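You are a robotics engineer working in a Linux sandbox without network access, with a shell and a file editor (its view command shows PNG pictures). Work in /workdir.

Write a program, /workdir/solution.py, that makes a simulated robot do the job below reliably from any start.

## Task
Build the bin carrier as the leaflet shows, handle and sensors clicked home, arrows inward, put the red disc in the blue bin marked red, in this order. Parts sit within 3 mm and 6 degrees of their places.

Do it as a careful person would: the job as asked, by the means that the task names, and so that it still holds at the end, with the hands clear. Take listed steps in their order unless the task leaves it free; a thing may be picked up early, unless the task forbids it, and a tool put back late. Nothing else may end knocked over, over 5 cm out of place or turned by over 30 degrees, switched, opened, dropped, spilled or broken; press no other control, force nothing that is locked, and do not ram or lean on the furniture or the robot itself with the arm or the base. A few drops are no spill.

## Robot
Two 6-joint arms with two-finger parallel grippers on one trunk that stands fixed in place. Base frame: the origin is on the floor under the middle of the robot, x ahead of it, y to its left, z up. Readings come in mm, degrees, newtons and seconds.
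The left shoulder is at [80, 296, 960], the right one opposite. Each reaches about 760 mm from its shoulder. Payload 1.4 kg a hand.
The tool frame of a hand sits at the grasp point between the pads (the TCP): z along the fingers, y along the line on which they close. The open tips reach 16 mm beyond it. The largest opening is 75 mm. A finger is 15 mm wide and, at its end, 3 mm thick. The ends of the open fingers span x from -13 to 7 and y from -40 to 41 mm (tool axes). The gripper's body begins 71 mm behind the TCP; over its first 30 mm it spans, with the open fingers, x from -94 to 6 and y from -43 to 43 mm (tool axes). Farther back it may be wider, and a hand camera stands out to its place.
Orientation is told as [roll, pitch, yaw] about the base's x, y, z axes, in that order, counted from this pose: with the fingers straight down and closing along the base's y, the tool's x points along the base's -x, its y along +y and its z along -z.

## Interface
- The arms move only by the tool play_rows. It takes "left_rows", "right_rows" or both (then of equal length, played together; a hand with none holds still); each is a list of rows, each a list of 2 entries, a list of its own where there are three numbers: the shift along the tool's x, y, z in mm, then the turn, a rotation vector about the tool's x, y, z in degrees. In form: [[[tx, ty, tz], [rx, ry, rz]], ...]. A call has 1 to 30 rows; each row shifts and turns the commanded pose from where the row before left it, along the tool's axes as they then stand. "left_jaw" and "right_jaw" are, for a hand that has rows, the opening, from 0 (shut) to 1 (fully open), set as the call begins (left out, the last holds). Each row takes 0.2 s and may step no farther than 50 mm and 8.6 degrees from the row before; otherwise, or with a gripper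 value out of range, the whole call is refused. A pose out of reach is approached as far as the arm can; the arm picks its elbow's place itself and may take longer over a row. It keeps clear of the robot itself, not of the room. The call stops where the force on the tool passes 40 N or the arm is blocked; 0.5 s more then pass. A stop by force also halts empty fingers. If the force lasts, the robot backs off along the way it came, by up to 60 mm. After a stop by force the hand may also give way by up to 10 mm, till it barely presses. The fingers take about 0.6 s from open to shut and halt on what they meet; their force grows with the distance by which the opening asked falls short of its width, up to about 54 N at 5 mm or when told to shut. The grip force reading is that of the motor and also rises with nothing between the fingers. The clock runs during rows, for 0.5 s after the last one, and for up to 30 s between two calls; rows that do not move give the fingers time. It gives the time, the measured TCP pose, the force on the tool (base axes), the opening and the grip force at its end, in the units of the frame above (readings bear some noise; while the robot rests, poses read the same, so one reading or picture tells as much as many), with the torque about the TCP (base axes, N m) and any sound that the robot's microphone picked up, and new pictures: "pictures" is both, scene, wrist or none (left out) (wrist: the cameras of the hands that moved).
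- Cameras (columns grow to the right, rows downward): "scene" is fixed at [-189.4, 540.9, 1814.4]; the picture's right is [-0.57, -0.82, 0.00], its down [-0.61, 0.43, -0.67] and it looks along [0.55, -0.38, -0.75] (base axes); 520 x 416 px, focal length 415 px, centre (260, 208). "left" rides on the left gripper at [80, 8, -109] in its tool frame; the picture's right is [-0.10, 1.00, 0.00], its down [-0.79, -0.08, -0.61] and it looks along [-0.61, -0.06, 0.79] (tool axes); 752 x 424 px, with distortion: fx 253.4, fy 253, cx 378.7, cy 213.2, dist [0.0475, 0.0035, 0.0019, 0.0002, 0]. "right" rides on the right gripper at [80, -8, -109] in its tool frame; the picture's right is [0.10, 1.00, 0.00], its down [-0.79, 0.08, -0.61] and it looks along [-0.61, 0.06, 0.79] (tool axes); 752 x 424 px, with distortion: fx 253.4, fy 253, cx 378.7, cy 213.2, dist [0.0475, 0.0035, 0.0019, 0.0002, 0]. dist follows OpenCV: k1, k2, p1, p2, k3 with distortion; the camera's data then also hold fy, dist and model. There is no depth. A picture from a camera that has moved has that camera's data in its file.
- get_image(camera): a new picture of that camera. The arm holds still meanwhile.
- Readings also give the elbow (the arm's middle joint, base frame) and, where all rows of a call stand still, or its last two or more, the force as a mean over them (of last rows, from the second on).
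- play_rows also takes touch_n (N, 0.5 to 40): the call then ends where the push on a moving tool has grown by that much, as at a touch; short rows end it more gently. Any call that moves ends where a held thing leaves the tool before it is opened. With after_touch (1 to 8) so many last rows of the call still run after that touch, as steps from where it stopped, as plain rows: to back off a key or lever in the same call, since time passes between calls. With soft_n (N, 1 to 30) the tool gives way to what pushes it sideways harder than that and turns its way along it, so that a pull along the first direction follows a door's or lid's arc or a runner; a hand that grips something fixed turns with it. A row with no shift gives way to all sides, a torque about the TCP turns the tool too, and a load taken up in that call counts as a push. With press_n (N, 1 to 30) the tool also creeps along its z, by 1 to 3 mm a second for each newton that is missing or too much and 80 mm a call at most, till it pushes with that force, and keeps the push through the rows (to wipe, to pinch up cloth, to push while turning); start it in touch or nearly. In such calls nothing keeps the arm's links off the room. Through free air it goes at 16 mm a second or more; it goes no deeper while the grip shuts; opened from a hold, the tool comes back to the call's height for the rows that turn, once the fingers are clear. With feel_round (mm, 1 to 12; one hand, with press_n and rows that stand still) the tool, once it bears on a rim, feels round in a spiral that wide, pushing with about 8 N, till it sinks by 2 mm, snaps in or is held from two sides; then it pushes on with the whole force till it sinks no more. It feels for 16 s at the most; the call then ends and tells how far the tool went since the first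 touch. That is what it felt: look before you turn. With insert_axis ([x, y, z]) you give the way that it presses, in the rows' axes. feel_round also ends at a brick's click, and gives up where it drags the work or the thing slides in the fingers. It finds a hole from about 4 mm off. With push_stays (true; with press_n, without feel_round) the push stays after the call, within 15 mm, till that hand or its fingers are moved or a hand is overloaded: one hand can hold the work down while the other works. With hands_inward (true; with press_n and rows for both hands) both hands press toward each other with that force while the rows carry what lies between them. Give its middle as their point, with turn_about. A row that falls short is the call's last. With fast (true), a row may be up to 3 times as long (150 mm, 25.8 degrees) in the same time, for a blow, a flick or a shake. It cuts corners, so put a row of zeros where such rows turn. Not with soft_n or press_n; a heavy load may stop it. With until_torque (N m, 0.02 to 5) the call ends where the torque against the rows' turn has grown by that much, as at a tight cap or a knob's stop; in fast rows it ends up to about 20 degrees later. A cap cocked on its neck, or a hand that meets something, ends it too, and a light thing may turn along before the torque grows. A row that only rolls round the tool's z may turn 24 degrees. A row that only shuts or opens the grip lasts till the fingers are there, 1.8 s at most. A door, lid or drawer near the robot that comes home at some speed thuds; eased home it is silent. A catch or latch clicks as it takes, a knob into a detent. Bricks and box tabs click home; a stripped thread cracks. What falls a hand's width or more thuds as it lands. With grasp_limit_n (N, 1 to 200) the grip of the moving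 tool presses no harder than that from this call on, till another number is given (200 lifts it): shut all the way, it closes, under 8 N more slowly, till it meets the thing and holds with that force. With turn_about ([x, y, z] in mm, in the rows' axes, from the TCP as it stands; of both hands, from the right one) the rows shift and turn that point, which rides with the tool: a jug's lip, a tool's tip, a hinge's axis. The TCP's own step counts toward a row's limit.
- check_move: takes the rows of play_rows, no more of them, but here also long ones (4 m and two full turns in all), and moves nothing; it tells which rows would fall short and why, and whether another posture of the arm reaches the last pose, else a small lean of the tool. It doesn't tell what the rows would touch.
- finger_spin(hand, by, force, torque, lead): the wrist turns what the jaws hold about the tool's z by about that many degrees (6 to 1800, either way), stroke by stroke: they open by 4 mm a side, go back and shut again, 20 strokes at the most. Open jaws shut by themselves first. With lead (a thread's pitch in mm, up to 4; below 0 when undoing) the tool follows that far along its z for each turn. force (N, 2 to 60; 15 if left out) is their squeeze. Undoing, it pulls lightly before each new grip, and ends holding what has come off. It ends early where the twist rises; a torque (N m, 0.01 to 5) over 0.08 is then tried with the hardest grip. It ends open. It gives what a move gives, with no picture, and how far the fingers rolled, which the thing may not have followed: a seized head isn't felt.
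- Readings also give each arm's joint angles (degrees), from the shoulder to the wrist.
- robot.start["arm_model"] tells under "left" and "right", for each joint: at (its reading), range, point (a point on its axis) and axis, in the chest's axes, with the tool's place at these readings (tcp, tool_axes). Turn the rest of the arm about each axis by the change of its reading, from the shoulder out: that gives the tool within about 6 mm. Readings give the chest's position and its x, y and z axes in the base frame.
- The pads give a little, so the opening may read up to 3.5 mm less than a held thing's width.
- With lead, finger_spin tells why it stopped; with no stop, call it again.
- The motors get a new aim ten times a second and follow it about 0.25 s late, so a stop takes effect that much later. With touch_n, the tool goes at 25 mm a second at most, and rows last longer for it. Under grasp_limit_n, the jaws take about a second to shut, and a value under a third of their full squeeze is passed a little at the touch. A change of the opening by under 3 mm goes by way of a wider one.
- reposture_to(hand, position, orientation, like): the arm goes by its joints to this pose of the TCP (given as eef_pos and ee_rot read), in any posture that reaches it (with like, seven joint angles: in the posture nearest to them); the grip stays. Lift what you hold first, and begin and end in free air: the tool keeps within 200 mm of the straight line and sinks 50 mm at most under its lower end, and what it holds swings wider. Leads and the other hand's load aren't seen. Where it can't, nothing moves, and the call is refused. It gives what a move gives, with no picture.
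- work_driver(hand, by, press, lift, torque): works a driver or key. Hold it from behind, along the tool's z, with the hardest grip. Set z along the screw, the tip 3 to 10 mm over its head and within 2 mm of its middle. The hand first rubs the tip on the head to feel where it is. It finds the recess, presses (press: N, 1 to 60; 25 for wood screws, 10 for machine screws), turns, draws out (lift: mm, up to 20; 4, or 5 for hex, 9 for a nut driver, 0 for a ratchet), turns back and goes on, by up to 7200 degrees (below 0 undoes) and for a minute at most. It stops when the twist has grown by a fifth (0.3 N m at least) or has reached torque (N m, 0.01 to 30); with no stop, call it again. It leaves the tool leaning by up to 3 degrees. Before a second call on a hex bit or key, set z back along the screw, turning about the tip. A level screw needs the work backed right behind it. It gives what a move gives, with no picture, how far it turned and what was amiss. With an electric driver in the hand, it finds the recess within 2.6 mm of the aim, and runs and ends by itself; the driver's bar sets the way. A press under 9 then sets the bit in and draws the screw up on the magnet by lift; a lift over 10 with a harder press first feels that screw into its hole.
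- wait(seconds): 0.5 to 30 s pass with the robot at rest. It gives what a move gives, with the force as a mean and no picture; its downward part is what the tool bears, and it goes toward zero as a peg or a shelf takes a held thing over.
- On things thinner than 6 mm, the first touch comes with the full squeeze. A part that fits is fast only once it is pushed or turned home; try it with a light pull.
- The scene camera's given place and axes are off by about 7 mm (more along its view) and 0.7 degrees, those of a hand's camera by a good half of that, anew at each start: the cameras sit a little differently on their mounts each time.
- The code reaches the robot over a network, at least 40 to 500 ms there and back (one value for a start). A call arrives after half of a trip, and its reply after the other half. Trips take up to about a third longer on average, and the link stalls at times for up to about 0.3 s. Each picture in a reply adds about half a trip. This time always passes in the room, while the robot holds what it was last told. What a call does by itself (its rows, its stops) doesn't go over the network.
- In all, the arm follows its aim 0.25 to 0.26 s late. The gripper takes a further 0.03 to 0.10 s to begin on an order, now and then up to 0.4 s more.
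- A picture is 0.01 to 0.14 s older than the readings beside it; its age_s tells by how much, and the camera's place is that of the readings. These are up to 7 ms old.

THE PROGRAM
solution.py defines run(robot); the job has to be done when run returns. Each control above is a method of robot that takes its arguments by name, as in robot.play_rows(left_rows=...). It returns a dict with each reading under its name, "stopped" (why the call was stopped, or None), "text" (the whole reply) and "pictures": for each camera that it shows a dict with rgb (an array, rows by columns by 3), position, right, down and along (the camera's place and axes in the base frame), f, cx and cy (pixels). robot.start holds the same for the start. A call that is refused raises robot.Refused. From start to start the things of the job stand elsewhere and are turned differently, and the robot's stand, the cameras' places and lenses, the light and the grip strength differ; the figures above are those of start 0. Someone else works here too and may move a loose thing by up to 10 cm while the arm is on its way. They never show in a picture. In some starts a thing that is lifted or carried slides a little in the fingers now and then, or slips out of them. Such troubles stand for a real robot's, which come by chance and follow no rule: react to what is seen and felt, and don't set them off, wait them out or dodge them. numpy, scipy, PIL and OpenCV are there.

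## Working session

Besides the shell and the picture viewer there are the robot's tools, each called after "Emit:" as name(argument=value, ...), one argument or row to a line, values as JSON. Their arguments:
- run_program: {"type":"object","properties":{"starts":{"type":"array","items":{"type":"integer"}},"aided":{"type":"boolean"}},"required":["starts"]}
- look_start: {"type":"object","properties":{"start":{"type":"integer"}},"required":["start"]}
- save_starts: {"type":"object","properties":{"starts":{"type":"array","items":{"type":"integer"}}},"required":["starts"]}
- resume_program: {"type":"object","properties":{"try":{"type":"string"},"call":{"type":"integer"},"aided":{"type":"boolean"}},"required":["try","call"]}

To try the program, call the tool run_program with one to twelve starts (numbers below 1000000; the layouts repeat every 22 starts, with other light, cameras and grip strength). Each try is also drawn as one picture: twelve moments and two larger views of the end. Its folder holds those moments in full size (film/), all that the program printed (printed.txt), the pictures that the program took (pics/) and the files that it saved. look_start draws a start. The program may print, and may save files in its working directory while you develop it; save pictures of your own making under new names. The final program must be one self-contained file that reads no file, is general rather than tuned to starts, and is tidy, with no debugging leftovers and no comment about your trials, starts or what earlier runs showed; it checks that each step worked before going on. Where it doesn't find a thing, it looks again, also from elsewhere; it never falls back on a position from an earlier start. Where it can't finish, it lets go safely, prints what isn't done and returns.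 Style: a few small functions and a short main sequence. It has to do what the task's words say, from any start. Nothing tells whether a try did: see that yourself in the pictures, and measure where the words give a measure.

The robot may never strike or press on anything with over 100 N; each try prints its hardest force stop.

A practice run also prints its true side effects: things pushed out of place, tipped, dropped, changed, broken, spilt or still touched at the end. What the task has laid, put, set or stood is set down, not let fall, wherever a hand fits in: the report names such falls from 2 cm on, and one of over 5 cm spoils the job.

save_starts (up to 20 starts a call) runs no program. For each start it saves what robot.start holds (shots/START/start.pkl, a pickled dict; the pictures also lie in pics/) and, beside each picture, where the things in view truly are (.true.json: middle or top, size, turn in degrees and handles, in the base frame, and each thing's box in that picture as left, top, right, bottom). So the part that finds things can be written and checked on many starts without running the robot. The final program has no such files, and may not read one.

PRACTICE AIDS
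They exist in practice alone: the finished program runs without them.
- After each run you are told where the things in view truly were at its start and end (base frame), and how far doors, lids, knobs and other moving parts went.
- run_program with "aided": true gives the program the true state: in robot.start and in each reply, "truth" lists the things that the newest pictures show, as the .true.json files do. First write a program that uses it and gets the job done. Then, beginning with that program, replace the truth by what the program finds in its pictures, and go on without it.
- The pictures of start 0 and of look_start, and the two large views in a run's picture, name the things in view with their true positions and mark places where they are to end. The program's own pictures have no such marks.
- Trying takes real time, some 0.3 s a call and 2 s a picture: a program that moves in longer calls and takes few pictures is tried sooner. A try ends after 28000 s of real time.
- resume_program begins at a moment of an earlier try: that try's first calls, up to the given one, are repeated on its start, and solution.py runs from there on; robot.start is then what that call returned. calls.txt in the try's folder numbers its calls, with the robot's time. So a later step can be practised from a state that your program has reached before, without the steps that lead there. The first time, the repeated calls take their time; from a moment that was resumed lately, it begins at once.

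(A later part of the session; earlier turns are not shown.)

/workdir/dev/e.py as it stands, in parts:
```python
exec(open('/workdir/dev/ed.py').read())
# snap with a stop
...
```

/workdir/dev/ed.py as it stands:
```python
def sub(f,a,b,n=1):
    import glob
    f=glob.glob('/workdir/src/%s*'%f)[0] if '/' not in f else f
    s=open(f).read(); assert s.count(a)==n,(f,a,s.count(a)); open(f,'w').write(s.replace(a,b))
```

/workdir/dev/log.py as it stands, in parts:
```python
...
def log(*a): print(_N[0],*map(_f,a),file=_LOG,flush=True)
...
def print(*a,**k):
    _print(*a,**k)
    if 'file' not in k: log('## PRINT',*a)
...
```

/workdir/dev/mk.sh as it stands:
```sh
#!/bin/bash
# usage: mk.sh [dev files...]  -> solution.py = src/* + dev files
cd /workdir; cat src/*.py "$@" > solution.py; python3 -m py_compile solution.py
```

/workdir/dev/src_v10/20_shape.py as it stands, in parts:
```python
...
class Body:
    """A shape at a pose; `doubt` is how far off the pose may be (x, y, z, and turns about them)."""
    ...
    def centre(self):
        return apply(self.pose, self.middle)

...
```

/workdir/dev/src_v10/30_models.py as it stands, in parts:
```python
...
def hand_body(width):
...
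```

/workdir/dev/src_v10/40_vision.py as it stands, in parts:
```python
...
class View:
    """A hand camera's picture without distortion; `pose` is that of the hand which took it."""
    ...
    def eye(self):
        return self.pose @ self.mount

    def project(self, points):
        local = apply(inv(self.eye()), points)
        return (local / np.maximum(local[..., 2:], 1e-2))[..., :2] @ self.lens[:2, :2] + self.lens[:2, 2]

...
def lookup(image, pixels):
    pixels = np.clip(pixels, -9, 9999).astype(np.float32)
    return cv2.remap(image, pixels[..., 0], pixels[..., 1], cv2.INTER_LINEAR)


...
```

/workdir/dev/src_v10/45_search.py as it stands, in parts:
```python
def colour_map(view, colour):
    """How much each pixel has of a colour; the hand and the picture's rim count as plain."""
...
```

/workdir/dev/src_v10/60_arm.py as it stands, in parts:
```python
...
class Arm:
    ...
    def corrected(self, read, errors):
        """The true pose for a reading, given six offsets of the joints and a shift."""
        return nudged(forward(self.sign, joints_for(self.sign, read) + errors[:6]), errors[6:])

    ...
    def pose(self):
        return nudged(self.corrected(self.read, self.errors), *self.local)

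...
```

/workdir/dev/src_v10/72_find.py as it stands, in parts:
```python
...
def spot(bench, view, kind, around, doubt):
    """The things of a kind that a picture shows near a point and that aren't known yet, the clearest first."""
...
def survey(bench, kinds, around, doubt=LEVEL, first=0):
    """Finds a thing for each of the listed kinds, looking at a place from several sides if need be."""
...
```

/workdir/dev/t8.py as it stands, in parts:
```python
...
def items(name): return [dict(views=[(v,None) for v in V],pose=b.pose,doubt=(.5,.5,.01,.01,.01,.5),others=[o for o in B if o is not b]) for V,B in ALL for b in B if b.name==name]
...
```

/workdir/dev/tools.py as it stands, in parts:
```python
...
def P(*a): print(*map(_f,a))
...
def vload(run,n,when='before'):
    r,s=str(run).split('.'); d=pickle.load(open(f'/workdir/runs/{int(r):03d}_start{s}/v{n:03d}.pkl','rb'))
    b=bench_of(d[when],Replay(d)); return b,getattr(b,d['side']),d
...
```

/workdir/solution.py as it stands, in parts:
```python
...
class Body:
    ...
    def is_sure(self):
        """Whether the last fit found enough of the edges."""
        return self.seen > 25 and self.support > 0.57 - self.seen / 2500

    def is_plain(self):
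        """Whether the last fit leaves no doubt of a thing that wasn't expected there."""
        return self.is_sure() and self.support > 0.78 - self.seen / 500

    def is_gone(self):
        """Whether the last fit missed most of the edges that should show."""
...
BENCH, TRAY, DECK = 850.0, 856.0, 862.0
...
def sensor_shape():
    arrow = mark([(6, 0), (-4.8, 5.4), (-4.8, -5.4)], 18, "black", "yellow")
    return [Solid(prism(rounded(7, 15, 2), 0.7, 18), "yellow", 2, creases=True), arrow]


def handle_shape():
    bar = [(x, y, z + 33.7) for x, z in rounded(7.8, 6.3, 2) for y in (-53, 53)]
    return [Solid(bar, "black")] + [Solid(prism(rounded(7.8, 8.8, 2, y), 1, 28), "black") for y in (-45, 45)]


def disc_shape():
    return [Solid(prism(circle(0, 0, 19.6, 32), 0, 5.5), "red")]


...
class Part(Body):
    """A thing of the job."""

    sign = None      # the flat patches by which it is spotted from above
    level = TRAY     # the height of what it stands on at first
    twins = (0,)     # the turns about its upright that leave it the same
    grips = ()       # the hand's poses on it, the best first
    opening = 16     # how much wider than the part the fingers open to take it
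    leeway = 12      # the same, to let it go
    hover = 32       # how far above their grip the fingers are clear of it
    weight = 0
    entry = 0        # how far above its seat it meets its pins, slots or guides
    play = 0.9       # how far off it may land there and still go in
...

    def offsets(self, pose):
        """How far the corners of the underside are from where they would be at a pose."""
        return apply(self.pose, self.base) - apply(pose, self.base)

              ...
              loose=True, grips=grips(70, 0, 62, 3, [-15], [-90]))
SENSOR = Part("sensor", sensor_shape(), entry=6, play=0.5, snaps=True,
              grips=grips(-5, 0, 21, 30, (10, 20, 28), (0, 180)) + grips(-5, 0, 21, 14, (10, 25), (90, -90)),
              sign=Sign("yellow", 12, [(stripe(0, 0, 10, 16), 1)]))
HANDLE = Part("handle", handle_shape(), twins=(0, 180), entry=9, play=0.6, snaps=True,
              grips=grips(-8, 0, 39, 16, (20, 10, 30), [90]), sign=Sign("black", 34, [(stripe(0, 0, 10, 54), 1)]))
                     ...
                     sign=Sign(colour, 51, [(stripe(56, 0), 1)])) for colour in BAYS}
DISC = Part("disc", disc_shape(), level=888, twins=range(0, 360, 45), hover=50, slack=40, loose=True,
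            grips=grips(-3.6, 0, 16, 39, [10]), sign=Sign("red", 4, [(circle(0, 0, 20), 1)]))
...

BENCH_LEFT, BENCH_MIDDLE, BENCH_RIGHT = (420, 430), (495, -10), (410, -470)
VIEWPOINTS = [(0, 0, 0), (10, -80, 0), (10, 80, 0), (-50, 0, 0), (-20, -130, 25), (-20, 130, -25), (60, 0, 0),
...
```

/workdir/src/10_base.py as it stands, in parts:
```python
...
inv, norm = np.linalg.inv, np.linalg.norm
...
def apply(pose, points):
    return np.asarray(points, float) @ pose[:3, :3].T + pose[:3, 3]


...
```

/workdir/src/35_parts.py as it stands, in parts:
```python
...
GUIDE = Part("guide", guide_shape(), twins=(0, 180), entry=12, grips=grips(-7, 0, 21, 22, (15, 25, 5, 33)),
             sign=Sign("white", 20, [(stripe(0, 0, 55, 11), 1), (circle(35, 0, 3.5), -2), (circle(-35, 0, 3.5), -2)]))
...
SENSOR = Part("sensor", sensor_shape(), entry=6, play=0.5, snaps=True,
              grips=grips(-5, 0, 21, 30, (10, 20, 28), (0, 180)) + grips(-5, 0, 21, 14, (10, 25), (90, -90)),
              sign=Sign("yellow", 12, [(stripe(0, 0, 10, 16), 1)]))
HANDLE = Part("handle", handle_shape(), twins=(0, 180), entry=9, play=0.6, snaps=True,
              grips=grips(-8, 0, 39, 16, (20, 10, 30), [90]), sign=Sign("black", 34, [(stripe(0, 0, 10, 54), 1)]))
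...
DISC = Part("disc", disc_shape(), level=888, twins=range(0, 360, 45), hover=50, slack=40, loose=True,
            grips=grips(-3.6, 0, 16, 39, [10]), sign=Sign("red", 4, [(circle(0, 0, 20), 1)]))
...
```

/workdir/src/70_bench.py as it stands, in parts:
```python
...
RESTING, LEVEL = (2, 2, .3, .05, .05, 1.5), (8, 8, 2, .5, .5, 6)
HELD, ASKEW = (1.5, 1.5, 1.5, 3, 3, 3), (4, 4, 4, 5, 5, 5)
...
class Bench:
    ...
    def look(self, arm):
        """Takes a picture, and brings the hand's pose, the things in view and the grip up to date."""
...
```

```bash
cd /workdir && ls runs | tail -5; ls runs/*034*/ | head; cat dev/tools.py | head -80; cat dev/spots.py; cat dev/v.py
```

```text
034_start2007
034_start2008
034_start2009
034_start2010
034_start2011
runs/034_start2002/:
calls.txt
film
film.png
pics
printed.txt
solution.py

runs/034_start2003/:
calls.txt
import glob,pickle,os,sys,json
for _f in sorted(glob.glob('/workdir/src/*.py')): exec(compile(open(_f).read(),_f,'exec'))
np.set_printoptions(precision=1, suppress=True, linewidth=250)
_s=open('/workdir/dev/log.py').read()
exec(_s[_s.index('def _f('):_s.index('def log(')]); exec(_s[_s.index('def _draw('):_s.index('def _stack(')]); exec(_s[_s.index('def _pack('):_s.index('_look=Bench.look')])
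def P(*a): print(*map(_f,a))
class Replay:
    def __init__(s,d): s.d=d
Arm.play=lambda a,*_,**k:{'pictures':{a.side:a.robot.d['pic']}}
def vload(run,n,when='before'):
    r,s=str(run).split('.'); d=pickle.load(open(f'/workdir/runs/{int(r):03d}_start{s}/v{n:03d}.pkl','rb'))
    b=bench_of(d[when],Replay(d)); return b,getattr(b,d['side']),d
def show(*ims,cols=2):
    ims=list(ims)
    while len(ims)%cols and len(ims)>1: ims.append(ims[0]*0)
    cv2.imwrite('/workdir/pics/a.png',np.vstack([np.hstack(ims[i:i+cols]) for i in range(0,len(ims),cols)]))
exec(open('/workdir/dev/tools.py').read())
import re
from multiprocessing import Pool
def one(f):
    out=[]
    m=re.search(r'(\d+)_start(\d+)',f); run='%d.%s'%(int(m[1]),m[2])
    L=open(f).read().split('\n')
    ns=[int(l.split()[0])+1 for l in L if 'take_stock.survey.travel' in l]
    for n in ns:
        try: b,arm,d=vload(run,n)
        except Exception as e: continue
        v=b.look(arm); b.parts=[b.plate]
        tr=d['truth'] or []
        if isinstance(tr,dict): tr=sum([t if isinstance(t,list) else t.get('things',[]) for t in tr.values()],[])
        for kind in ([GUIDE,SENSOR,DISC,HANDLE] if arm.side=='right' else [BINS[c] for c in ('red','green','white')]):
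            got=spot(b,v,kind,(410,-470) if arm.side=='right' else (420,430),LEVEL)
            key={'guide':'bin guide','sensor':'bin sensor','disc':'red disc','handle':'pull handle'}.get(kind.name,'carrier bin')
            for p in got:
                ok=any(t['name']==key and 'centre' in t and norm((np.array(t['centre'])-p.centre())[:2])<22 for t in tr)
                out.append((kind.name,ok,round(float(p.support),2),int(p.seen),run,n))
                if ok: b.parts.append(p)
    return out
fs=sorted(glob.glob('/workdir/runs/02[0246]_*/log.txt')+glob.glob('/workdir/runs/031_*/log.txt'))
res=sum(Pool(2).map(one,fs),[])
pickle.dump(res,open('/tmp/res.pkl','wb'))
for name in sorted({r[0] for r in res}):
    t=[r[2] for r in res if r[0]==name and r[1]]
    print(name,len(t),np.percentile(t,[0,2,5,10,50])*100 if t else '', 'ghosts',[r[2:] for r in res if r[0]==name and not r[1]][:12])
import sys,cv2,numpy as np,glob
# v.py run:n[:x,y,w,h,scale] ...
ims=[]
for a in sys.argv[1:]:
    p=a.split(':'); r,s=p[0].split('.'); f=f'/workdir/runs/{int(r):03d}_start{s}/'
    if p[1].endswith('r'):
        import pickle; im=pickle.load(open(f+'v%03d.pkl'%int(p[1][:-1]),'rb'))['pic']['rgb'][::-1,::-1,::-1]; im=(255*(im/255)**.7).astype(np.uint8)
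    else: im=cv2.imread(f+'v%03d.jpg'%int(p[1]))
    if len(p)>2:
        x,y,w,h,sc=map(float,p[2].split(',')); im=cv2.resize(im[int(y):int(y+h),int(x):int(x+w)],None,fx=sc,fy=sc,interpolation=cv2.INTER_CUBIC)
    ims.append(im)
H=max(i.shape[0] for i in ims);W=max(i.shape[1] for i in ims); cols=max(1,min(len(ims),1560//W))
ims=[cv2.copyMakeBorder(i,0,H-i.shape[0],0,W-i.shape[1],0) for i in ims]
while len(ims)%cols: ims.append(ims[0]*0)
cv2.imwrite('/workdir/pics/a.png',np.vstack([np.hstack(ims[i:i+cols]) for i in range(0,len(ims),cols)]))
```

```bash
cd /workdir && cat runs/034_start2006/printed.txt | head -30; ls runs/034_start2006/pics | head -30; ls runs/034_start2006/pics | wc -l; head -30 runs/034_start2006/calls.txt | cut -c1-150; dev/mk.sh dev/log.py
```

```text
Trying the guide again: the handle has been moved
Trying the guide again: stopped in row 1 (right hand): the held thing left the tool; the commanded pose is now the measured one
Trying the handle again: no way to get at the handle
Trying the handle again: no way to get at the handle
Trying the handle again: the fingers missed the handle
Trying the handle again: no way to get at the handle
Trying the handle again: the fingers missed the handle
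Trying the handle again: the fingers missed the handle
Trying the handle again: the fingers missed the handle
Trying the handle again: the fingers missed the handle
Trying the handle again: the fingers missed the handle
Trying the handle again: the fingers missed the handle
Stopped: the handle could not be put in its place. Not done: handle, green bin, white bin, red bin, disc
000_left.json
000_left.png
000_right.json
000_right.png
000_scene.json
000_scene.png
009_right.json
009_right.png
011_right.json
011_right.png
014_right.json
014_right.png
019_left.json
019_left.png
022_left.json
022_left.png
024_left.json
024_left.png
030_right.json
030_right.png
033_right.json
033_right.png
035_right.json
035_right.png
038_right.json
038_right.png
042_left.json
042_left.png
045_left.json
045_left.png
262
1 1.6 s play_rows
2 3.0 s play_rows
3 4.5 s play_rows
4 6.0 s play_rows
5 7.6 s play_rows
6 11.5 s play_rows
7 12.3 s play_rows
8 14.5 s play_rows
9 15.4 s play_rows
10 18.0 s play_rows
11 18.9 s play_rows
12 21.4 s play_rows
13 24.1 s play_rows
14 26.4 s play_rows
15 27.3 s play_rows
16 29.5 s play_rows
17 30.4 s play_rows
18 33.0 s play_rows
19 33.9 s play_rows
20 36.4 s play_rows
21 39.5 s play_rows
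22 42.8 s play_rows
23 43.7 s play_rows
24 48.0 s play_rows
25 48.9 s play_rows
26 52.4 s play_rows
27 53.3 s play_rows
28 56.0 s play_rows
29 56.9 s play_rows
30 60.2 s play_rows
```

Emit:
run_program(
  starts=[2006],
  aided=true,
)

```text
start 2006: the program ran to its end; ended at 401 s after 203 calls; force stops 0; side effects: none; picture: runs/035_start2006/film.png
truly, at the start (base frame, mm): carrier plate middle [523.0, -13.0, 876.0], turned -86.0 degrees; bin guide middle [389.0, -282.0, 866.0], turned -91.0 degrees; bin guide middle [388.0, -334.0, 866.0], turned -91.0 degrees; bin guide middle [387.0, -386.0, 866.0], turned -91.0 degrees; bin guide middle [386.0, -438.0, 866.0], turned -91.0 degrees; splash shield middle [567.0, 441.0, 906.0], turned -85.0 degrees; carrier bin middle [437.0, 567.0, 895.0], turned -85.0 degrees; carrier bin middle [450.0, 430.0, 895.0], turned -85.0 degrees; carrier bin middle [462.0, 294.0, 895.0], turned -85.0 degrees; bin sensor middle [340.0, -495.0, 865.0], turned -91.0 degrees; bin sensor middle [386.0, -495.0, 865.0], turned -91.0 degrees; bin sensor middle [432.0, -496.0, 865.0], turned -91.0 degrees; pull handle middle [384.0, -615.0, 876.0], turned -1.0 degrees; red disc middle [385.0, -559.0, 890.0], turned 89.0 degrees; blue bin marked red top [445.0, 567.0, 859.0], turned -85.0 degrees; guide parts tray middle [386.0, -447.0, 869.0], turned -91.0 degrees
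truly, at the end (base frame, mm): carrier plate middle [390.0, -12.0, 876.0], turned -90.0 degrees; bin guide middle [400.0, 174.0, 872.0], turned -90.0 degrees; bin guide middle [388.0, -334.0, 866.0], turned -91.0 degrees; bin guide middle [400.0, 50.0, 872.0], turned -90.0 degrees; bin guide middle [400.0, -74.0, 872.0], turned -90.0 degrees; splash shield middle [567.0, 441.0, 906.0], turned -85.0 degrees; carrier bin middle [437.0, 567.0, 895.0], turned -85.0 degrees; carrier bin middle [450.0, 430.0, 895.0], turned -85.0 degrees; carrier bin middle [462.0, 294.0, 895.0], turned -85.0 degrees; bin sensor middle [340.0, -495.0, 865.0], turned -91.0 degrees; bin sensor middle [386.0, -495.0, 865.0], turned -91.0 degrees; bin sensor middle [432.0, -496.0, 865.0], turned -91.0 degrees; pull handle middle [384.0, -615.0, 876.0], turned -1.0 degrees; red disc middle [385.0, -559.0, 890.0], turned 89.0 degrees; blue bin marked red top [445.0, 567.0, 859.0], turned -85.0 degrees; guide parts tray middle [386.0, -447.0, 869.0], turned -91.0 degrees
Trying the guide again: not found: handle
Trying the guide again: no way to get at the guide
Trying the guide again: no way to get at the guide
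Trying the guide again: no way to get at the guide
Trying the guide again: no way to get at the guide
Trying the guide again: no way to get at the guide
Trying the guide again: no way to get at the guide
Trying the guide again: no way to get at the guide
Trying the guide again: no way to get at the guide
Trying the guide again: no way to get at the guide
Trying the guide again: no way to get at the guide
Stopped: the guide could not be put in its place. Not done: guide, shield, sensor, sensor, sensor, handle, green bin, white bin, red bin, disc
```

```bash
cd /workdir && dev/mk.sh; grep '##' runs/035_start2006/log.txt | grep -v CLIP | cut -c1-200 | head -60; ls runs/035_start2006/*.jpg | head -20
```

```text
20 ## CAL 4.3 54 [530.3 -16.8 4.2 0.1 -0.1 -0.1 -2.8 1.4 -0.2 -5.5 0.3 1.8 -0.1 0.1 -0.1 -0.6 -1.0 0.1 5.5 -0.3 1.6]
34 ## FOUND plate <530.0 -16.1 861.9 -0.0 0.0 4.3> 0.82
34 ## FOUND guide <395.5 -335.7 856.0 0.0 -0.0 -1.2> 0.00
34 ## FOUND guide <394.6 -388.0 856.1 0.0 -0.0 -1.2> 0.00
34 ## FOUND guide <393.7 -440.4 856.2 0.0 -0.0 -1.2> 0.00
34 ## FOUND guide <396.4 -283.7 856.0 0.0 0.0 -1.4> 0.00
34 ## FOUND sensor <393.3 -498.0 855.9 -0.0 -0.0 -1.1> 0.00
34 ## FOUND sensor <439.8 -499.0 855.8 -0.0 -0.0 -1.0> 0.00
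34 ## FOUND disc <392.5 -562.9 888.0 0.0 0.0 -5.9> 0.00
34 ## FOUND handle <391.2 -317.5 856.0 0.0 0.0 88.8> 0.00
34 ## FOUND sensor <346.9 -497.1 856.0 0.0 0.0 -0.9> 0.00
34 ## FOUND post <392.5 -562.9 888.0 0.0 0.0 -5.9> 0.00
34 ## FOUND red bin <445.7 563.3 855.9 -0.0 0.0 5.3> 0.88
34 ## FOUND green bin <470.5 291.0 856.0 -0.0 0.0 5.2> 0.72
34 ## FOUND white bin <457.9 427.1 856.2 0.0 -0.0 5.2> 0.98
34 ## FOUND shield <576.0 435.2 854.8 0.0 -0.1 6.3> 0.81
70 ## PLAN t=118 cpu=18 -3.0 right guide [<-7.0 0.0 21.0 0.0 -5.0 0.0> 22] <395.4 -284.8 855.9 0.0 0.0 -0.5> <405.8 -14.8 861.9 -0.0 0.0 -0.5>
90 ## PRINT Trying the guide again: not found: handle
92 ## REFOUND guide <391.4 -284.7 856.5 0.5 0.5 -1.3> 0.94/171
92 ## PLAN t=178 cpu=38 -2.8 right guide [<-7.0 0.0 21.0 0.0 -5.0 0.0> 22] <391.4 -284.7 856.5 0.5 0.5 -1.3> <405.8 -14.8 861.9 -0.0 0.0 -0.5>
108 ## PLAN t=205 cpu=40 3.0 left guide [<-7.0 0.0 21.0 0.0 -15.0 0.0> 22] <405.8 -14.8 861.9 -0.0 0.0 -0.5> <407.5 171.2 861.8 -0.0 0.0 -0.5>
134 ## HOME True guide [0.1 0.4 0.0] <10.7 186.4 0.0 -0.0 0.0 0.0> 0.79/155
134 ## PLAN t=248 cpu=44 3.0 right guide [<-7.0 0.0 21.0 0.0 -25.0 0.0> 22] <389.1 -388.4 856.0 -0.0 0.0 -1.5> <406.4 47.2 861.9 -0.0 0.0 -0.5>
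160 ## HOME True guide [-0.2 0.4 -0.1] <10.4 62.4 -0.1 0.0 0.0 0.1> 0.72/128
160 ## PLAN t=291 cpu=49 3.0 right guide [<-7.0 0.0 21.0 0.0 -15.0 0.0> 22] <388.0 -440.1 856.2 -0.0 -0.0 -1.6> <405.3 -76.8 861.9 -0.0 0.0 -0.5>
184 ## HOME True guide [-0.4 0.1 -0.1] <10.2 -61.9 -0.1 0.0 0.0 0.3> 0.74/136
184 ## PRINT Trying the guide again: no way to get at the guide
186 ## REFOUND guide <390.8 -336.6 855.7 0.4 -0.3 -1.4> 0.99/123
186 ## PRINT Trying the guide again: no way to get at the guide
188 ## REFOUND guide <390.9 -336.2 855.7 0.7 -0.3 -1.6> 0.96/166
188 ## PRINT Trying the guide again: no way to get at the guide
190 ## REFOUND guide <389.0 -336.6 858.6 -1.6 1.2 -1.7> 0.98/86
190 ## PRINT Trying the guide again: no way to get at the guide
192 ## REFOUND guide <379.6 -337.7 870.8 -0.8 1.3 -1.4> 0.76/139
192 ## PRINT Trying the guide again: no way to get at the guide
194 ## REFOUND guide <390.1 -336.9 856.1 -0.0 0.3 -1.2> 0.85/143
194 ## PRINT Trying the guide again: no way to get at the guide
196 ## REFOUND guide <391.9 -340.3 852.6 -1.8 -1.0 -0.6> 0.79/87
196 ## PRINT Trying the guide again: no way to get at the guide
198 ## REFOUND guide <389.4 -337.1 858.8 0.5 1.0 -1.2> 0.98/90
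198 ## PRINT Trying the guide again: no way to get at the guide
200 ## REFOUND guide <375.1 -337.7 870.1 -0.1 2.3 -1.2> 0.88/148
200 ## PRINT Trying the guide again: no way to get at the guide
202 ## REFOUND guide <389.6 -336.7 857.4 0.9 0.7 -1.2> 0.89/169
202 ## PRINT Trying the guide again: no way to get at the guide
202 ## PRINT Stopped: the guide could not be put in its place. Not done: guide, shield, sensor, sensor, sensor, handle, green bin, white bin, red bin, disc
runs/035_start2006/v023.jpg
runs/035_start2006/v025.jpg
runs/035_start2006/v027.jpg
runs/035_start2006/v029.jpg
runs/035_start2006/v032.jpg
runs/035_start2006/v034.jpg
runs/035_start2006/v037.jpg
runs/035_start2006/v044.jpg
runs/035_start2006/v066.jpg
runs/035_start2006/v070.jpg
runs/035_start2006/v074.jpg
runs/035_start2006/v076.jpg
runs/035_start2006/v078.jpg
runs/035_start2006/v080.jpg
runs/035_start2006/v082.jpg
runs/035_start2006/v084.jpg
runs/035_start2006/v086.jpg
runs/035_start2006/v088.jpg
runs/035_start2006/v090.jpg
runs/035_start2006/v092.jpg
```

```bash
cd /workdir && python3 dev/v.py 35.2006:23r 35.2006:25r 35.2006:27r 35.2006:29r
```

```text
(no output)
```

View /workdir/pics/a.png

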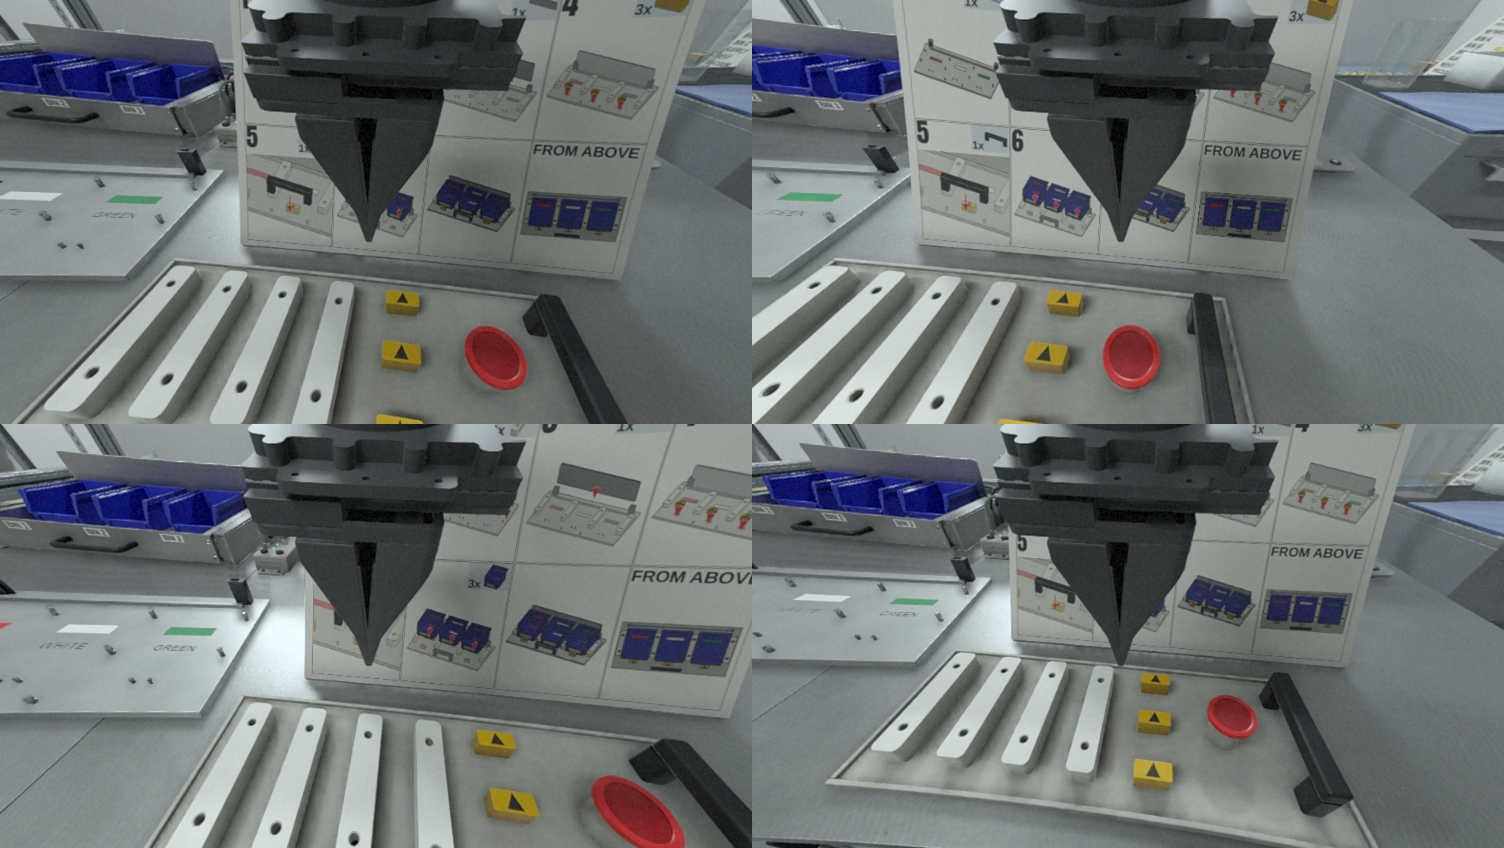

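```bash
cd /workdir && ls -d runs/0{2,3}*/ | wc -l; ls runs/0{2,3}*/log.txt | sed -E 's/runs\/([0-9]+)_.*/\1/' | uniq -c | tr '\n' ' '; grep -c 'survey.travel' runs/0{2,3}*/log.txt | awk -F: '{s+=$2} END {print s}'; python3 - <<'E'
import glob,json,numpy as np
rows={}
for f in sorted(glob.glob('/workdir/shots/*/pics/*scene.true.json')+glob.glob('/workdir/shots/*/*scene.true.json')):
    t=json.load(open(f)); t=t if isinstance(t,list) else t.get('things',[])
    for x in t:
        if 'centre' in x: rows.setdefault(x['name'],[]).append(x['centre'])
for k,v in rows.items(): v=np.array(v); print(k,len(v),v.min(0),v.max(0))
E
```

```text
74
      4 020       8 021       6 022       1 023       8 024       1 025       8 026       1 027       1 028       1 029       1 030       8 031       7 032       1 035 567
carrier plate 19 [451. -26. 876.] [538.   1. 876.]
bin guide 76 [ 379. -457.  866.] [ 419. -264.  866.]
splash shield 19 [547. 411. 906.] [585. 441. 906.]
carrier bin 57 [425. 275. 895.] [470. 575. 895.]
bin sensor 57 [ 338. -514.  865.] [ 461. -474.  865.]
pull handle 19 [ 381. -634.  876.] [ 420. -596.  876.]
red disc 19 [ 382. -578.  890.] [ 418. -540.  890.]
guide parts tray 19 [ 385. -466.  869.] [ 414. -428.  869.]
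bin kit tray 1 [460. 437. 866.] [460. 437. 866.]
top machine drawer 1 [ 429. -545.  692.] [ 429. -545.  692.]
```

```bash
cd /workdir && cat > dev/ghosts.py <<'E'
exec(open('/workdir/dev/tools.py').read())
import re
from multiprocessing import Pool
KEY={'guide':'bin guide','sensor':'bin sensor','disc':'red disc','handle':'pull handle'}
def shade(v,p):
    colour,height,patches=p.sign
    px=v.project(apply(p.pose,[[(*patches[0][0].mean(0),height)]]))
    return float(lookup(colour_map(v,colour),px)[0,0])
def one(job):
    run,n=job; out=[]
    try: b,arm,d=vload(run,n)
    except Exception as e: return []
    if arm.side!='right' or arm.held: return []
    v=b.look(arm); parts=list(b.parts)
    tr=d['truth'] or []
    if isinstance(tr,dict): tr=sum([t if isinstance(t,list) else t.get('things',[]) for t in tr.values()],[])
    for kind in KINDS:
        b.parts=[p for p in parts if p.name!=kind.name] if n>40 else [b.plate]
        around=(410,-470) if n<=40 else np.clip(arm.pose[:2,3],(330,-600),(480,600))
        for p in spot(b,v,kind,around,LEVEL if n<=40 else ASKEW):
            ds=[norm((np.array(t['centre'])-p.centre())[:2]) for t in tr if t['name']==KEY[kind.name] and 'centre' in t]
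            out.append((kind.name,round(min(ds,default=999)),round(float(p.support),2),int(p.seen),round(shade(v,p),2),p.centre().round().astype(int).tolist(),run,n))
    return out
KINDS=[eval(a) for a in sys.argv[1:]]
jobs=[]
for f in sorted(glob.glob('/workdir/runs/0[23]*/log.txt')):
    m=re.search(r'(\d+)_start(\d+)',f); run='%d.%s'%(int(m[1]),m[2])
    jobs+=[(run,int(l.split()[0])+1) for l in open(f) if 'survey.travel' in l and '##' not in l]
res=sum(Pool(2).map(one,jobs,4),[])
pickle.dump(res,open('/tmp/ghosts_%s.pkl'%'_'.join(sys.argv[1:]),'wb'))
for name in sorted({r[0] for r in res}):
    t=np.array([r[2:5] for r in res if r[0]==name and r[1]<28])
    print(name,len(t)); print((np.percentile(t,[0,1,2,5,10,50,100],axis=0).T*[[100],[1],[100]]).round())
    for r in [r for r in res if r[0]==name and r[1]>=28][:40]: print('  ghost',r[1:])
E
time python3 dev/ghosts.py HANDLE
```

```text
handle 86
[[ 80.  82.  83.  90.  94.  97.  98.]
 [ 63.  65.  69.  71.  73.  92. 127.]
 [ 59.  62.  63.  65.  66.  76. 103.]]
  ghost (457, 0.76, 43, 0.0, [610, -206, 882], '20.3', 317)
real	3m24.032s
user	6m33.993s
sys	0m2.004s
```

```bash
cd /workdir && cat > dev/g2.py <<'E'
exec(open('/workdir/dev/tools.py').read())
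def shade(v,p):
    colour,height,patches=p.sign
    px=v.project(apply(p.pose,[[(*patches[0][0].mean(0),height)]]))
    return float(lookup(colour_map(v,colour),px)[0,0])
Body.is_plain=Body.is_sure
for run,n in [('35.2006',23),('31.81',23),('31.77',23)]:
    ns=[int(l.split()[0])+1 for l in open('/workdir/runs/%03d_start%s/log.txt'%(int(run.split('.')[0]),run.split('.')[1])) if 'take_stock.survey.travel' in l]
    b,arm,d=vload(run,ns[0]); v=b.look(arm); b.parts=[b.plate]
    for kind in (GUIDE,SENSOR,DISC): b.parts+=spot(b,v,kind,(410,-470),LEVEL)[:4]
    for p in spot(b,v,HANDLE,(410,-470),LEVEL): P(run,p.centre(),p.support*100,p.seen,shade(v,p)*100)
E
python3 dev/g2.py; ls runs/034_start2006/pics/*right.png | tail -22 | tr '\n' ' '; python3 - <<'E'
import cv2,glob,numpy as np
fs=sorted(glob.glob('/workdir/runs/034_start2006/pics/*right.png'))[-22:]
ims=[cv2.resize(cv2.imread(f)[::-1,::-1],None,fx=.5,fy=.5) for f in fs[:20]]
cv2.imwrite('/workdir/pics/a.png',np.vstack([np.hstack(ims[i:i+4]) for i in range(0,20,4)]))
E
```

```text
35.2006 [391.2 -317.5 874.2] 64.1 66 43.5
31.81 [387.3 -624.5 876.2] 97.3 73 66.9
31.81 [390.8 -322.2 875.2] 55.3 50 54.6
runs/034_start2006/pics/438_right.png runs/034_start2006/pics/441_right.png runs/034_start2006/pics/452_right.png runs/034_start2006/pics/454_right.png runs/034_start2006/pics/456_right.png runs/034_start2006/pics/458_right.png runs/034_start2006/pics/461_right.png runs/034_start2006/pics/464_right.png runs/034_start2006/pics/475_right.png runs/034_start2006/pics/477_right.png runs/034_start2006/pics/480_right.png runs/034_start2006/pics/482_right.png runs/034_start2006/pics/485_right.png runs/034_start2006/pics/496_right.png runs/034_start2006/pics/498_right.png runs/034_start2006/pics/501_right.png runs/034_start2006/pics/504_right.png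 runs/034_start2006/pics/514_right.png runs/034_start2006/pics/516_right.png runs/034_start2006/pics/520_right.png runs/034_start2006/pics/528_right.png runs/034_start2006/pics/532_right.png 
```

View /workdir/pics/a.png

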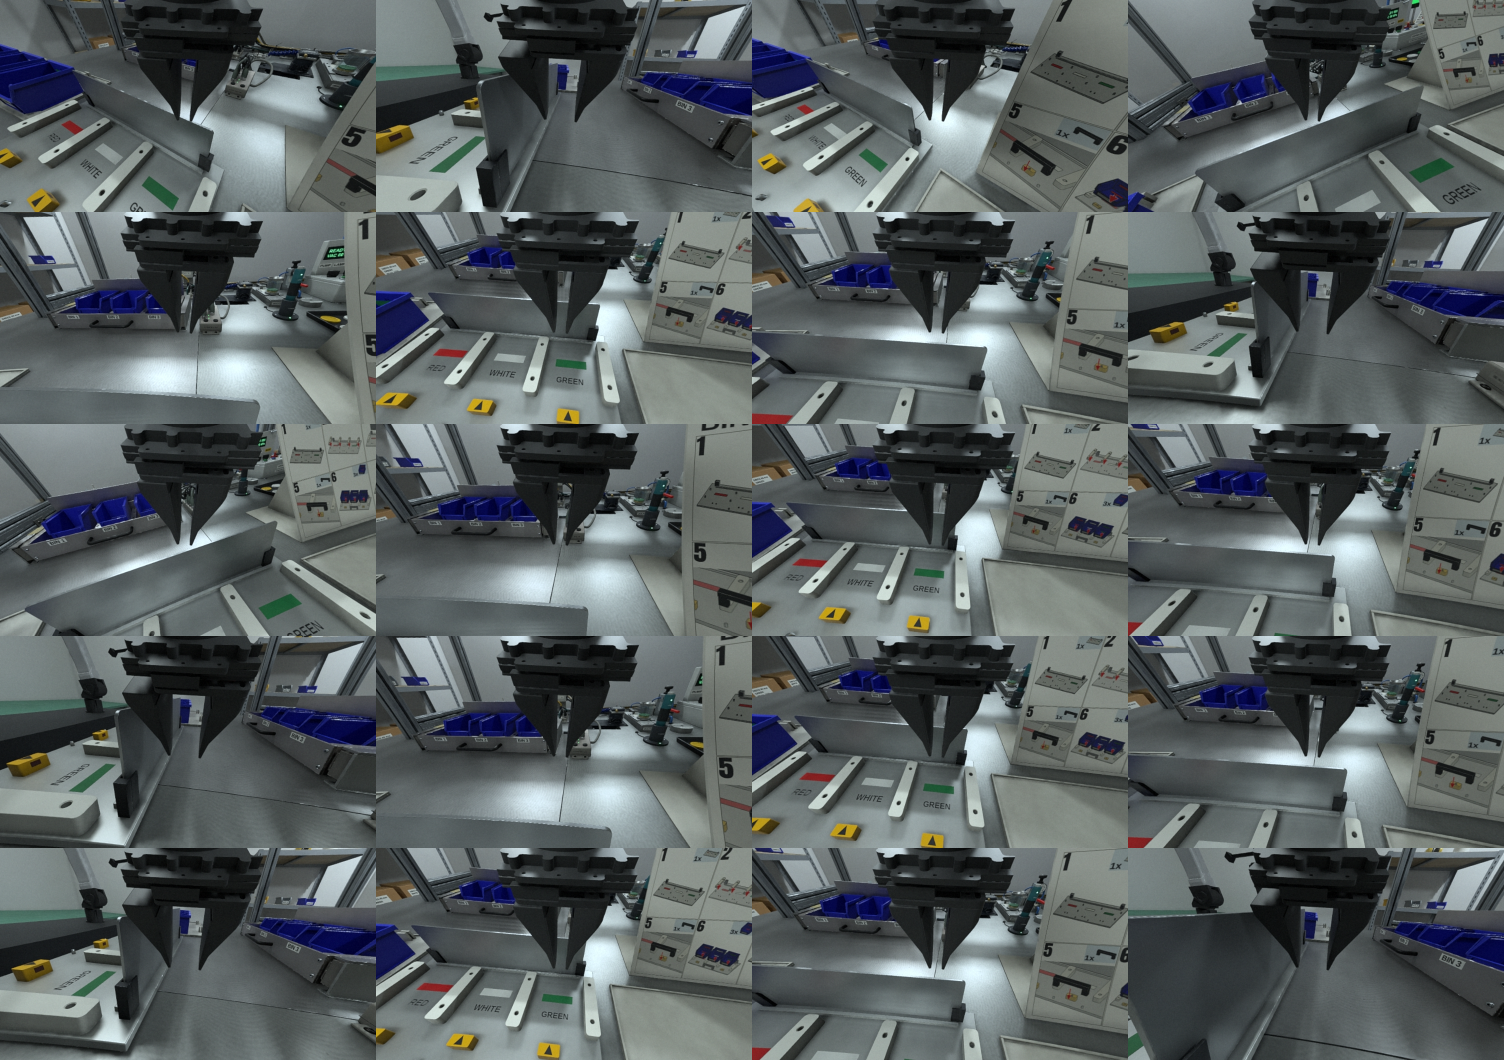

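```bash
cd /workdir && cat runs/034_start2006/pics/438_right.json | head -c 600; echo; cat > dev/g3.py <<'E'
exec(open('/workdir/dev/tools.py').read())
from multiprocessing import Pool
Body.is_plain=Body.is_sure
b,arm,d=vload('35.2006',184,'after')
def told(p):
    t=np.eye(4); t[:3]=np.transpose([p[k] for k in ("right","down","along","position")]); t[:3,:3]=Rotation.from_matrix(t[:3,:3]).as_matrix(); return t
arm=b.right
b0,a0,d0=vload('35.2006',23,'after'); nominal=inv(a0.read)@told(d0['pic'])
def one(f):
    p=json.load(open(f[:-3]+'json')); p['rgb']=cv2.imread(f)[...,::-1]
    read=told(p)@inv(nominal)
    if read[2,3]<985: return []
    v=View(p,arm.corrected(read,arm.errors),arm.mount,hand_body(20).solids[1:])
    b.parts=[b.plate]
    return [(f[-13:-10],q.centre().round().tolist(),round(float(q.support),2),int(q.seen)) for q in spot(b,v,HANDLE,np.clip(read[:2,3],(330,-600),(480,600)),ASKEW)]
for r in sum(Pool(2).map(one,sorted(glob.glob('/workdir/runs/034_start2006/pics/*right.png'))),[]): print(r)
E
time python3 dev/g3.py
```

```text
{"position": [376.1, -206.5, 1091.8], "right": [-0.509, 0.8605, 0.0211], "down": [0.5841, 0.3274, 0.7427], "along": [0.6322, 0.3904, -0.6693], "f": 253.4, "cx": 378.7, "cy": 213.2, "fy": 253.0, "dist": [0.0475, 0.0035, 0.0019, 0.0002, 0], "model": "radial", "age_s": 0.038}
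('038', [389.0, -621.0, 876.0], 0.98, 125)
('107', [374.0, -417.0, 876.0], 0.57, 79)
('458', [540.0, -192.0, 871.0], 0.64, 65)
real	0m30.885s
user	0m50.367s
sys	0m0.744s
```

```bash
cd /workdir && python3 - <<'E'
import pickle,numpy as np
r=pickle.load(open('/tmp/ghosts_HANDLE.pkl','rb'))
print(np.sort([x[2]+x[3]/500 for x in r if x[1]<28])[:12].round(2))
E
sed -i 's/^KINDS=/Body.is_plain=Body.is_sure\nKINDS=/' dev/ghosts.py; time python3 dev/ghosts.py GUIDE SENSOR DISC | cut -c1-120
```

```text
[1.01 1.06 1.07 1.07 1.08 1.09 1.1  1.1  1.11 1.11 1.11 1.11]
disc 179
[[ 61.  66.  73.  83.  96.  98.  98.]
 [ 29.  30.  32.  36.  38.  68.  68.]
 [  0.   0.  37.  73.  79.  90. 111.]]
  ghost (32, 0.82, 35, 1.05, [389, -591, 856], '21.7', 43)
  ghost (31, 0.56, 43, 0.77, [404, -605, 862], '26.82', 27)
  ghost (34, 0.57, 33, 0.89, [411, -574, 855], '26.83', 184)
  ghost (30, 0.67, 34, 1.03, [402, -592, 856], '31.77', 112)
  ghost (33, 0.85, 38, 0.98, [409, -594, 855], '31.77', 118)
  ghost (33, 0.59, 36, 0.88, [396, -596, 868], '31.81', 75)
  ghost (34, 0.6, 32, 0.86, [396, -598, 855], '31.81', 82)
  ghost (39, 0.66, 38, 0.95, [401, -600, 868], '31.81', 86)
  ghost (56, 0.66, 36, 0.96, [415, -611, 855], '31.81', 86)
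  ghost (47, 0.63, 36, 0.95, [410, -604, 861], '31.81', 86)
  ghost (33, 0.64, 38, 0.97, [402, -592, 867], '31.81', 406)
  ghost (41, 0.65, 37, 0.97, [406, -599, 860], '31.81', 406)
  ghost (33, 0.67, 37, 0.75, [393, -588, 861], '32.94', 27)
  ghost (36, 0.71, 35, 0.93, [398, -592, 855], '35.2006', 78)
  ghost (38, 0.84, 41, 0.87, [401, -593, 867], '35.2006', 82)
  ghost (47, 0.8, 40, 0.86, [405, -601, 861], '35.2006', 82)
  ghost (55, 0.8, 39, 0.88, [409, -608, 855], '35.2006', 82)
  ghost (41, 0.87, 42, 0.83, [408, -593, 867], '35.2006', 90)
  ghost (60, 0.87, 41, 0.84, [419, -608, 855], '35.2006', 90)
  ghost (51, 0.84, 41, 0.83, [414, -601, 861], '35.2006', 90)
  ghost (34, 0.7, 34, 0.89, [399, -590, 856], '35.2006', 188)
  ghost (38, 0.81, 41, 0.86, [402, -593, 867], '35.2006', 192)
  ghost (47, 0.8, 40, 0.86, [407, -601, 861], '35.2006', 192)
  ghost (56, 0.77, 39, 0.86, [411, -608, 855], '35.2006', 192)
  ghost (54, 0.84, 44, 0.69, [396, -611, 868], '35.2006', 196)
  ghost (66, 0.81, 43, 0.71, [399, -624, 862], '35.2006', 196)
  ghost (79, 0.81, 42, 0.73, [402, -636, 856], '35.2006', 196)
  ghost (42, 0.87, 42, 0.8, [410, -593, 867], '35.2006', 200)
  ghost (52, 0.84, 41, 0.81, [416, -601, 861], '35.2006', 200)
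  ghost (61, 0.8, 40, 0.81, [422, -608, 854], '35.2006', 200)
  ghost (35, 0.77, 39, 0.89, [398, -591, 867], '35.2006', 202)
  ghost (43, 0.74, 38, 0.89, [401, -598, 861], '35.2006', 202)
guide 747
[[ 55.  63.  67.  80.  84.  89.  99.]
 [ 48.  68.  80.  89. 101. 145. 173.]
 [  0.   0.  24.  32.  36.  47.  75.]]
sensor 436
[[ 75.  80.  82.  85.  89.  98.  99.]
 [ 36.  41.  44.  70.  94. 102. 104.]
 [  0.   0.   0.   0.   0.  18.  81.]]
  ghost (160, 0.61, 66, 0.12, [540, -384, 861], '20.18', 259)
  ghost (164, 0.61, 66, 0.13, [550, -387, 856], '20.18', 283)
  ghost (161, 0.65, 68, 0.09, [544, -386, 862], '20.18', 368)
  ghost (180, 0.59, 64, 0.12, [550, -342, 856], '20.19', 85)
  ghost (178, 0.62, 66, 0.09, [546, -342, 862], '20.19', 235)
  ghost (182, 0.61, 57, 0.13, [548, -338, 862], '20.19', 282)
  ghost (172, 0.57, 64, 0.12, [552, -354, 856], '20.19', 306)
  ghost (197, 0.58, 63, 0.14, [580, -353, 856], '20.3', 210)
  ghost (197, 0.56, 61, 0.13, [568, -341, 867], '20.3', 210)
  ghost (207, 0.6, 66, 0.15, [582, -342, 856], '20.3', 251)
  ghost (215, 0.63, 67, 0.16, [585, -333, 857], '20.3', 317)
  ghost (165, 0.59, 65, 0.07, [559, -365, 867], '21.35', 74)
  ghost (160, 0.57, 63, 0.07, [559, -358, 856], '26.83', 101)
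  ghost (165, 0.57, 62, 0.06, [559, -390, 856], '35.2006', 190)
real	7m45.759s
user	14m33.052s
sys	0m2.534s
```

```bash
cd /workdir && grep -H '## REFOUND' runs/0{2,3}*/log.txt | python3 -c "
import sys,re
R=[]
for l in sys.stdin:
    m=re.search(r'runs/(\d+)_start(\d+).*?:(\d+) ## REFOUND (.*?) (<.*>) ([-\d.]+)/(\d+)',l)
    if m: R.append((round(float(m[6])+int(m[7])/500,2),m[1],m[2],m[3],m[4],m[5],m[6],m[7]))
print(len(R))
for r in sorted(R)[:28]: print(*r)
"; python3 - <<'E'
import pickle,numpy as np
r=pickle.load(open('/tmp/ghosts_GUIDE_SENSOR_DISC.pkl','rb'))
for k in ('guide','sensor','disc'):
    v=np.array([x[2]+x[3]/500 for x in r if x[1]<28 and x[0]==k]); print(k,len(v),[(t,int((v<t).sum())) for t in (.78,.85,.88,.9,.95)])
E
grep -h '## HOME' runs/03*/log.txt | grep disc | sed -E 's/.*> //' | tr '\n' ' '
```

```text
140
0.62 021 27 187 shield <549.8 554.6 856.2 0.0 0.0 -2.6> 0.43 93
0.68 023 27 182 shield <551.6 427.3 855.9 -0.0 -0.0 -1.3> 0.52 81
0.7 031 81 90 handle <277.3 -370.9 862.7 -3.5 1.0 -0.4> 0.57 67
0.71 022 40 567 disc <411.7 115.4 880.2 -0.8 -0.1 54.0> 0.61 48
0.77 027 82 546 disc <406.2 111.3 882.7 -2.0 -0.1 34.5> 0.67 49
0.78 021 19 496 disc <407.8 109.2 873.5 -3.9 6.7 42.3> 0.67 55
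0.82 020 18 87 guide <422.3 -53.7 864.5 -5.9 -5.4 -0.4> 0.56 130
0.85 032 93 239 shield <484.7 -20.8 862.1 0.1 0.0 -179.7> 0.77 41
0.87 024 67 248 shield <485.2 -17.9 862.0 0.1 0.0 -180.0> 0.77 48
0.87 025 69 438 white bin <396.2 227.8 868.3 -8.8 7.3 4.6> 0.59 142
0.89 026 80 180 shield <564.9 433.8 855.2 -0.0 -0.0 3.6> 0.70 97
0.93 031 81 127 guide <416.3 80.6 863.3 2.1 -4.7 -0.3> 0.64 147
0.94 020 8 82 guide <420.3 -45.5 860.9 -4.1 -6.1 0.1> 0.67 137
0.95 020 18 174 guide <445.8 -238.2 850.5 -0.4 2.1 5.0> 0.75 98
0.96 035 2006 196 guide <391.9 -340.3 852.6 -1.8 -1.0 -0.6> 0.79 87
0.97 022 55 482 disc <403.2 105.8 870.1 -5.4 5.8 -42.2> 0.84 63
0.99 020 3 192 guide <452.5 -55.3 866.2 1.5 -5.3 -12.5> 0.69 149
0.99 020 3 253 guide <427.1 -226.5 854.9 -25.1 0.4 -0.3> 0.72 135
1.0 020 3 150 guide <396.2 31.1 857.2 -13.3 -1.7 0.9> 0.73 134
1.0 021 30 513 disc <406.4 120.5 871.5 -6.0 6.3 -42.6> 0.87 64
1.0 021 35 511 disc <408.0 112.2 871.0 -6.5 5.9 -47.7> 0.87 64
1.01 020 19 306 guide <413.0 -235.8 849.7 -19.2 -2.3 2.2> 0.79 111
1.02 021 40 376 white bin <408.7 534.8 861.3 -1.0 1.0 -18.9> 0.82 100
1.04 035 2006 192 guide <379.6 -337.7 870.8 -0.8 1.3 -1.4> 0.76 139
1.06 021 19 247 sensor <422.5 -427.9 852.8 0.8 -0.5 6.5> 0.87 97
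1.09 020 3 132 guide <409.2 9.6 860.2 -0.2 -0.2 0.3> 0.80 146
1.09 032 93 508 disc <405.2 103.8 870.0 -5.6 4.7 -49.1> 0.96 67
1.1 021 35 74 guide <410.9 -262.3 854.5 -0.5 -0.9 1.4> 0.90 102
guide 747 [(0.78, 8), (0.85, 14), (0.88, 15), (0.9, 15), (0.95, 21)]
sensor 436 [(0.78, 0), (0.85, 0), (0.88, 0), (0.9, 2), (0.95, 4)]
disc 179 [(0.78, 4), (0.85, 6), (0.88, 8), (0.9, 9), (0.95, 11)]
0.99/68 0.99/68 0.99/68 0.99/68 0.99/68 0.99/68 0.99/68 0.99/68 0.99/68 0.99/68 0.99/68 0.99/68 0.96/67 0.99/68 0.99/68 0.99/68 
```

```bash
cd /workdir && cat dev/ed.py; python3 - <<'E'
exec(open('/workdir/dev/ed.py').read())
sub('20','''    def is_plain(self):
        """Whether the last fit leaves no doubt of a thing that wasn't expected there."""
        return self.is_sure() and self.support > 0.78 - self.seen / 500

''','')
sub('35','''    level = TRAY     #''','''    proof = 0.78     # how well its edges have to match to tell it from shadows and drawings
    level = TRAY     #''')
sub('35','''    def offsets(self, pose):''','''    def is_plain(self):
        """Whether the last fit leaves no doubt of a part that wasn't expected there."""
        return self.is_sure() and self.support + self.seen / 500 > self.proof

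    def offsets(self, pose):''')
sub('35','sensor_shape(), entry=6,','sensor_shape(), proof=0.85, entry=6,')
sub('35','handle_shape(), twins','handle_shape(), proof=0.93, twins')
sub('35','disc_shape(), level','disc_shape(), proof=0.68, level')
sub('72','(410, -470)','(370, -470)')
E
dev/mk.sh; awk 'length>120' solution.py; for f in runs/0{2,3}*/log.txt; do grep -H -B400 'left the tool' $f | grep -E '## PLAN|## PRINT.*left the tool' | grep -E 'left the tool' | sed -E "s#.*Trying the (.*) again.*#$(echo $f | sed -E 's/runs\/0([0-9]+)_start([0-9]+).*/\1.\2/') \1#"; done | tr '\n' ';'; grep -l 'left the tool' runs/03[34]*/printed.txt | xargs grep -H 'left the tool' | cut -c1-70
```

```text
def sub(f,a,b,n=1):
    import glob
    f=glob.glob('/workdir/src/%s*'%f)[0] if '/' not in f else f
    s=open(f).read(); assert s.count(a)==n,(f,a,s.count(a)); open(f,'w').write(s.replace(a,b))
runs/020_start19/log.txt:118 ## PRINT Trying again: stopped in row 6 (left hand): the held thing left the tool; the commanded pose is now the measured one;runs/021_start30/log.txt:87 ## PRINT Trying again: stopped in row 11 (left hand): the held thing left the tool; the commanded pose is now the measured one;runs/021_start35/log.txt:69 ## PRINT Trying again: stopped in row 8 (right hand): the held thing left the tool; the commanded pose is now the measured one;runs/022_start40/log.txt:102 ## PRINT Trying again: stopped in row 8 (left hand): the held thing left the tool; the commanded pose is now the measured one;runs/024_start74/log.txt:468 ## PRINT Trying again: stopped in row 7 (left hand): the held thing left the tool; the commanded pose is now the measured one;runs/024_start75/log.txt:152 ## PRINT Trying again: stopped in row 11 (right hand): the held thing left the tool; the commanded pose is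 now the measured one;runs/026_start71/log.txt:73 ## PRINT Trying again: stopped in row 1 (right hand): the held thing left the tool; the commanded pose is now the measured one;runs/026_start83/log.txt:95 ## PRINT Trying again: stopped in row 1 (left hand): the held thing left the tool; the commanded pose is now the measured one;runs/031_start73/log.txt:103 ## PRINT Trying again: stopped in row 7 (left hand): the held thing left the tool; the commanded pose is now the measured one;runs/031_start74/log.txt:112 ## PRINT Trying again: stopped in row 9 (right hand): the held thing left the tool; the commanded pose is now the measured one;runs/031_start81/log.txt:122 ## PRINT Trying again: stopped in row 12 (left hand): the held thing left the tool; the commanded pose is now the measured one;runs/033_start1004/printed.txt:Trying again: stopped in row 8 (left ha
runs/033_start1004/printed.txt:Trying again: stopped in row 1 (right h
runs/034_start2006/printed.txt:Trying the guide again: stopped in row 
```

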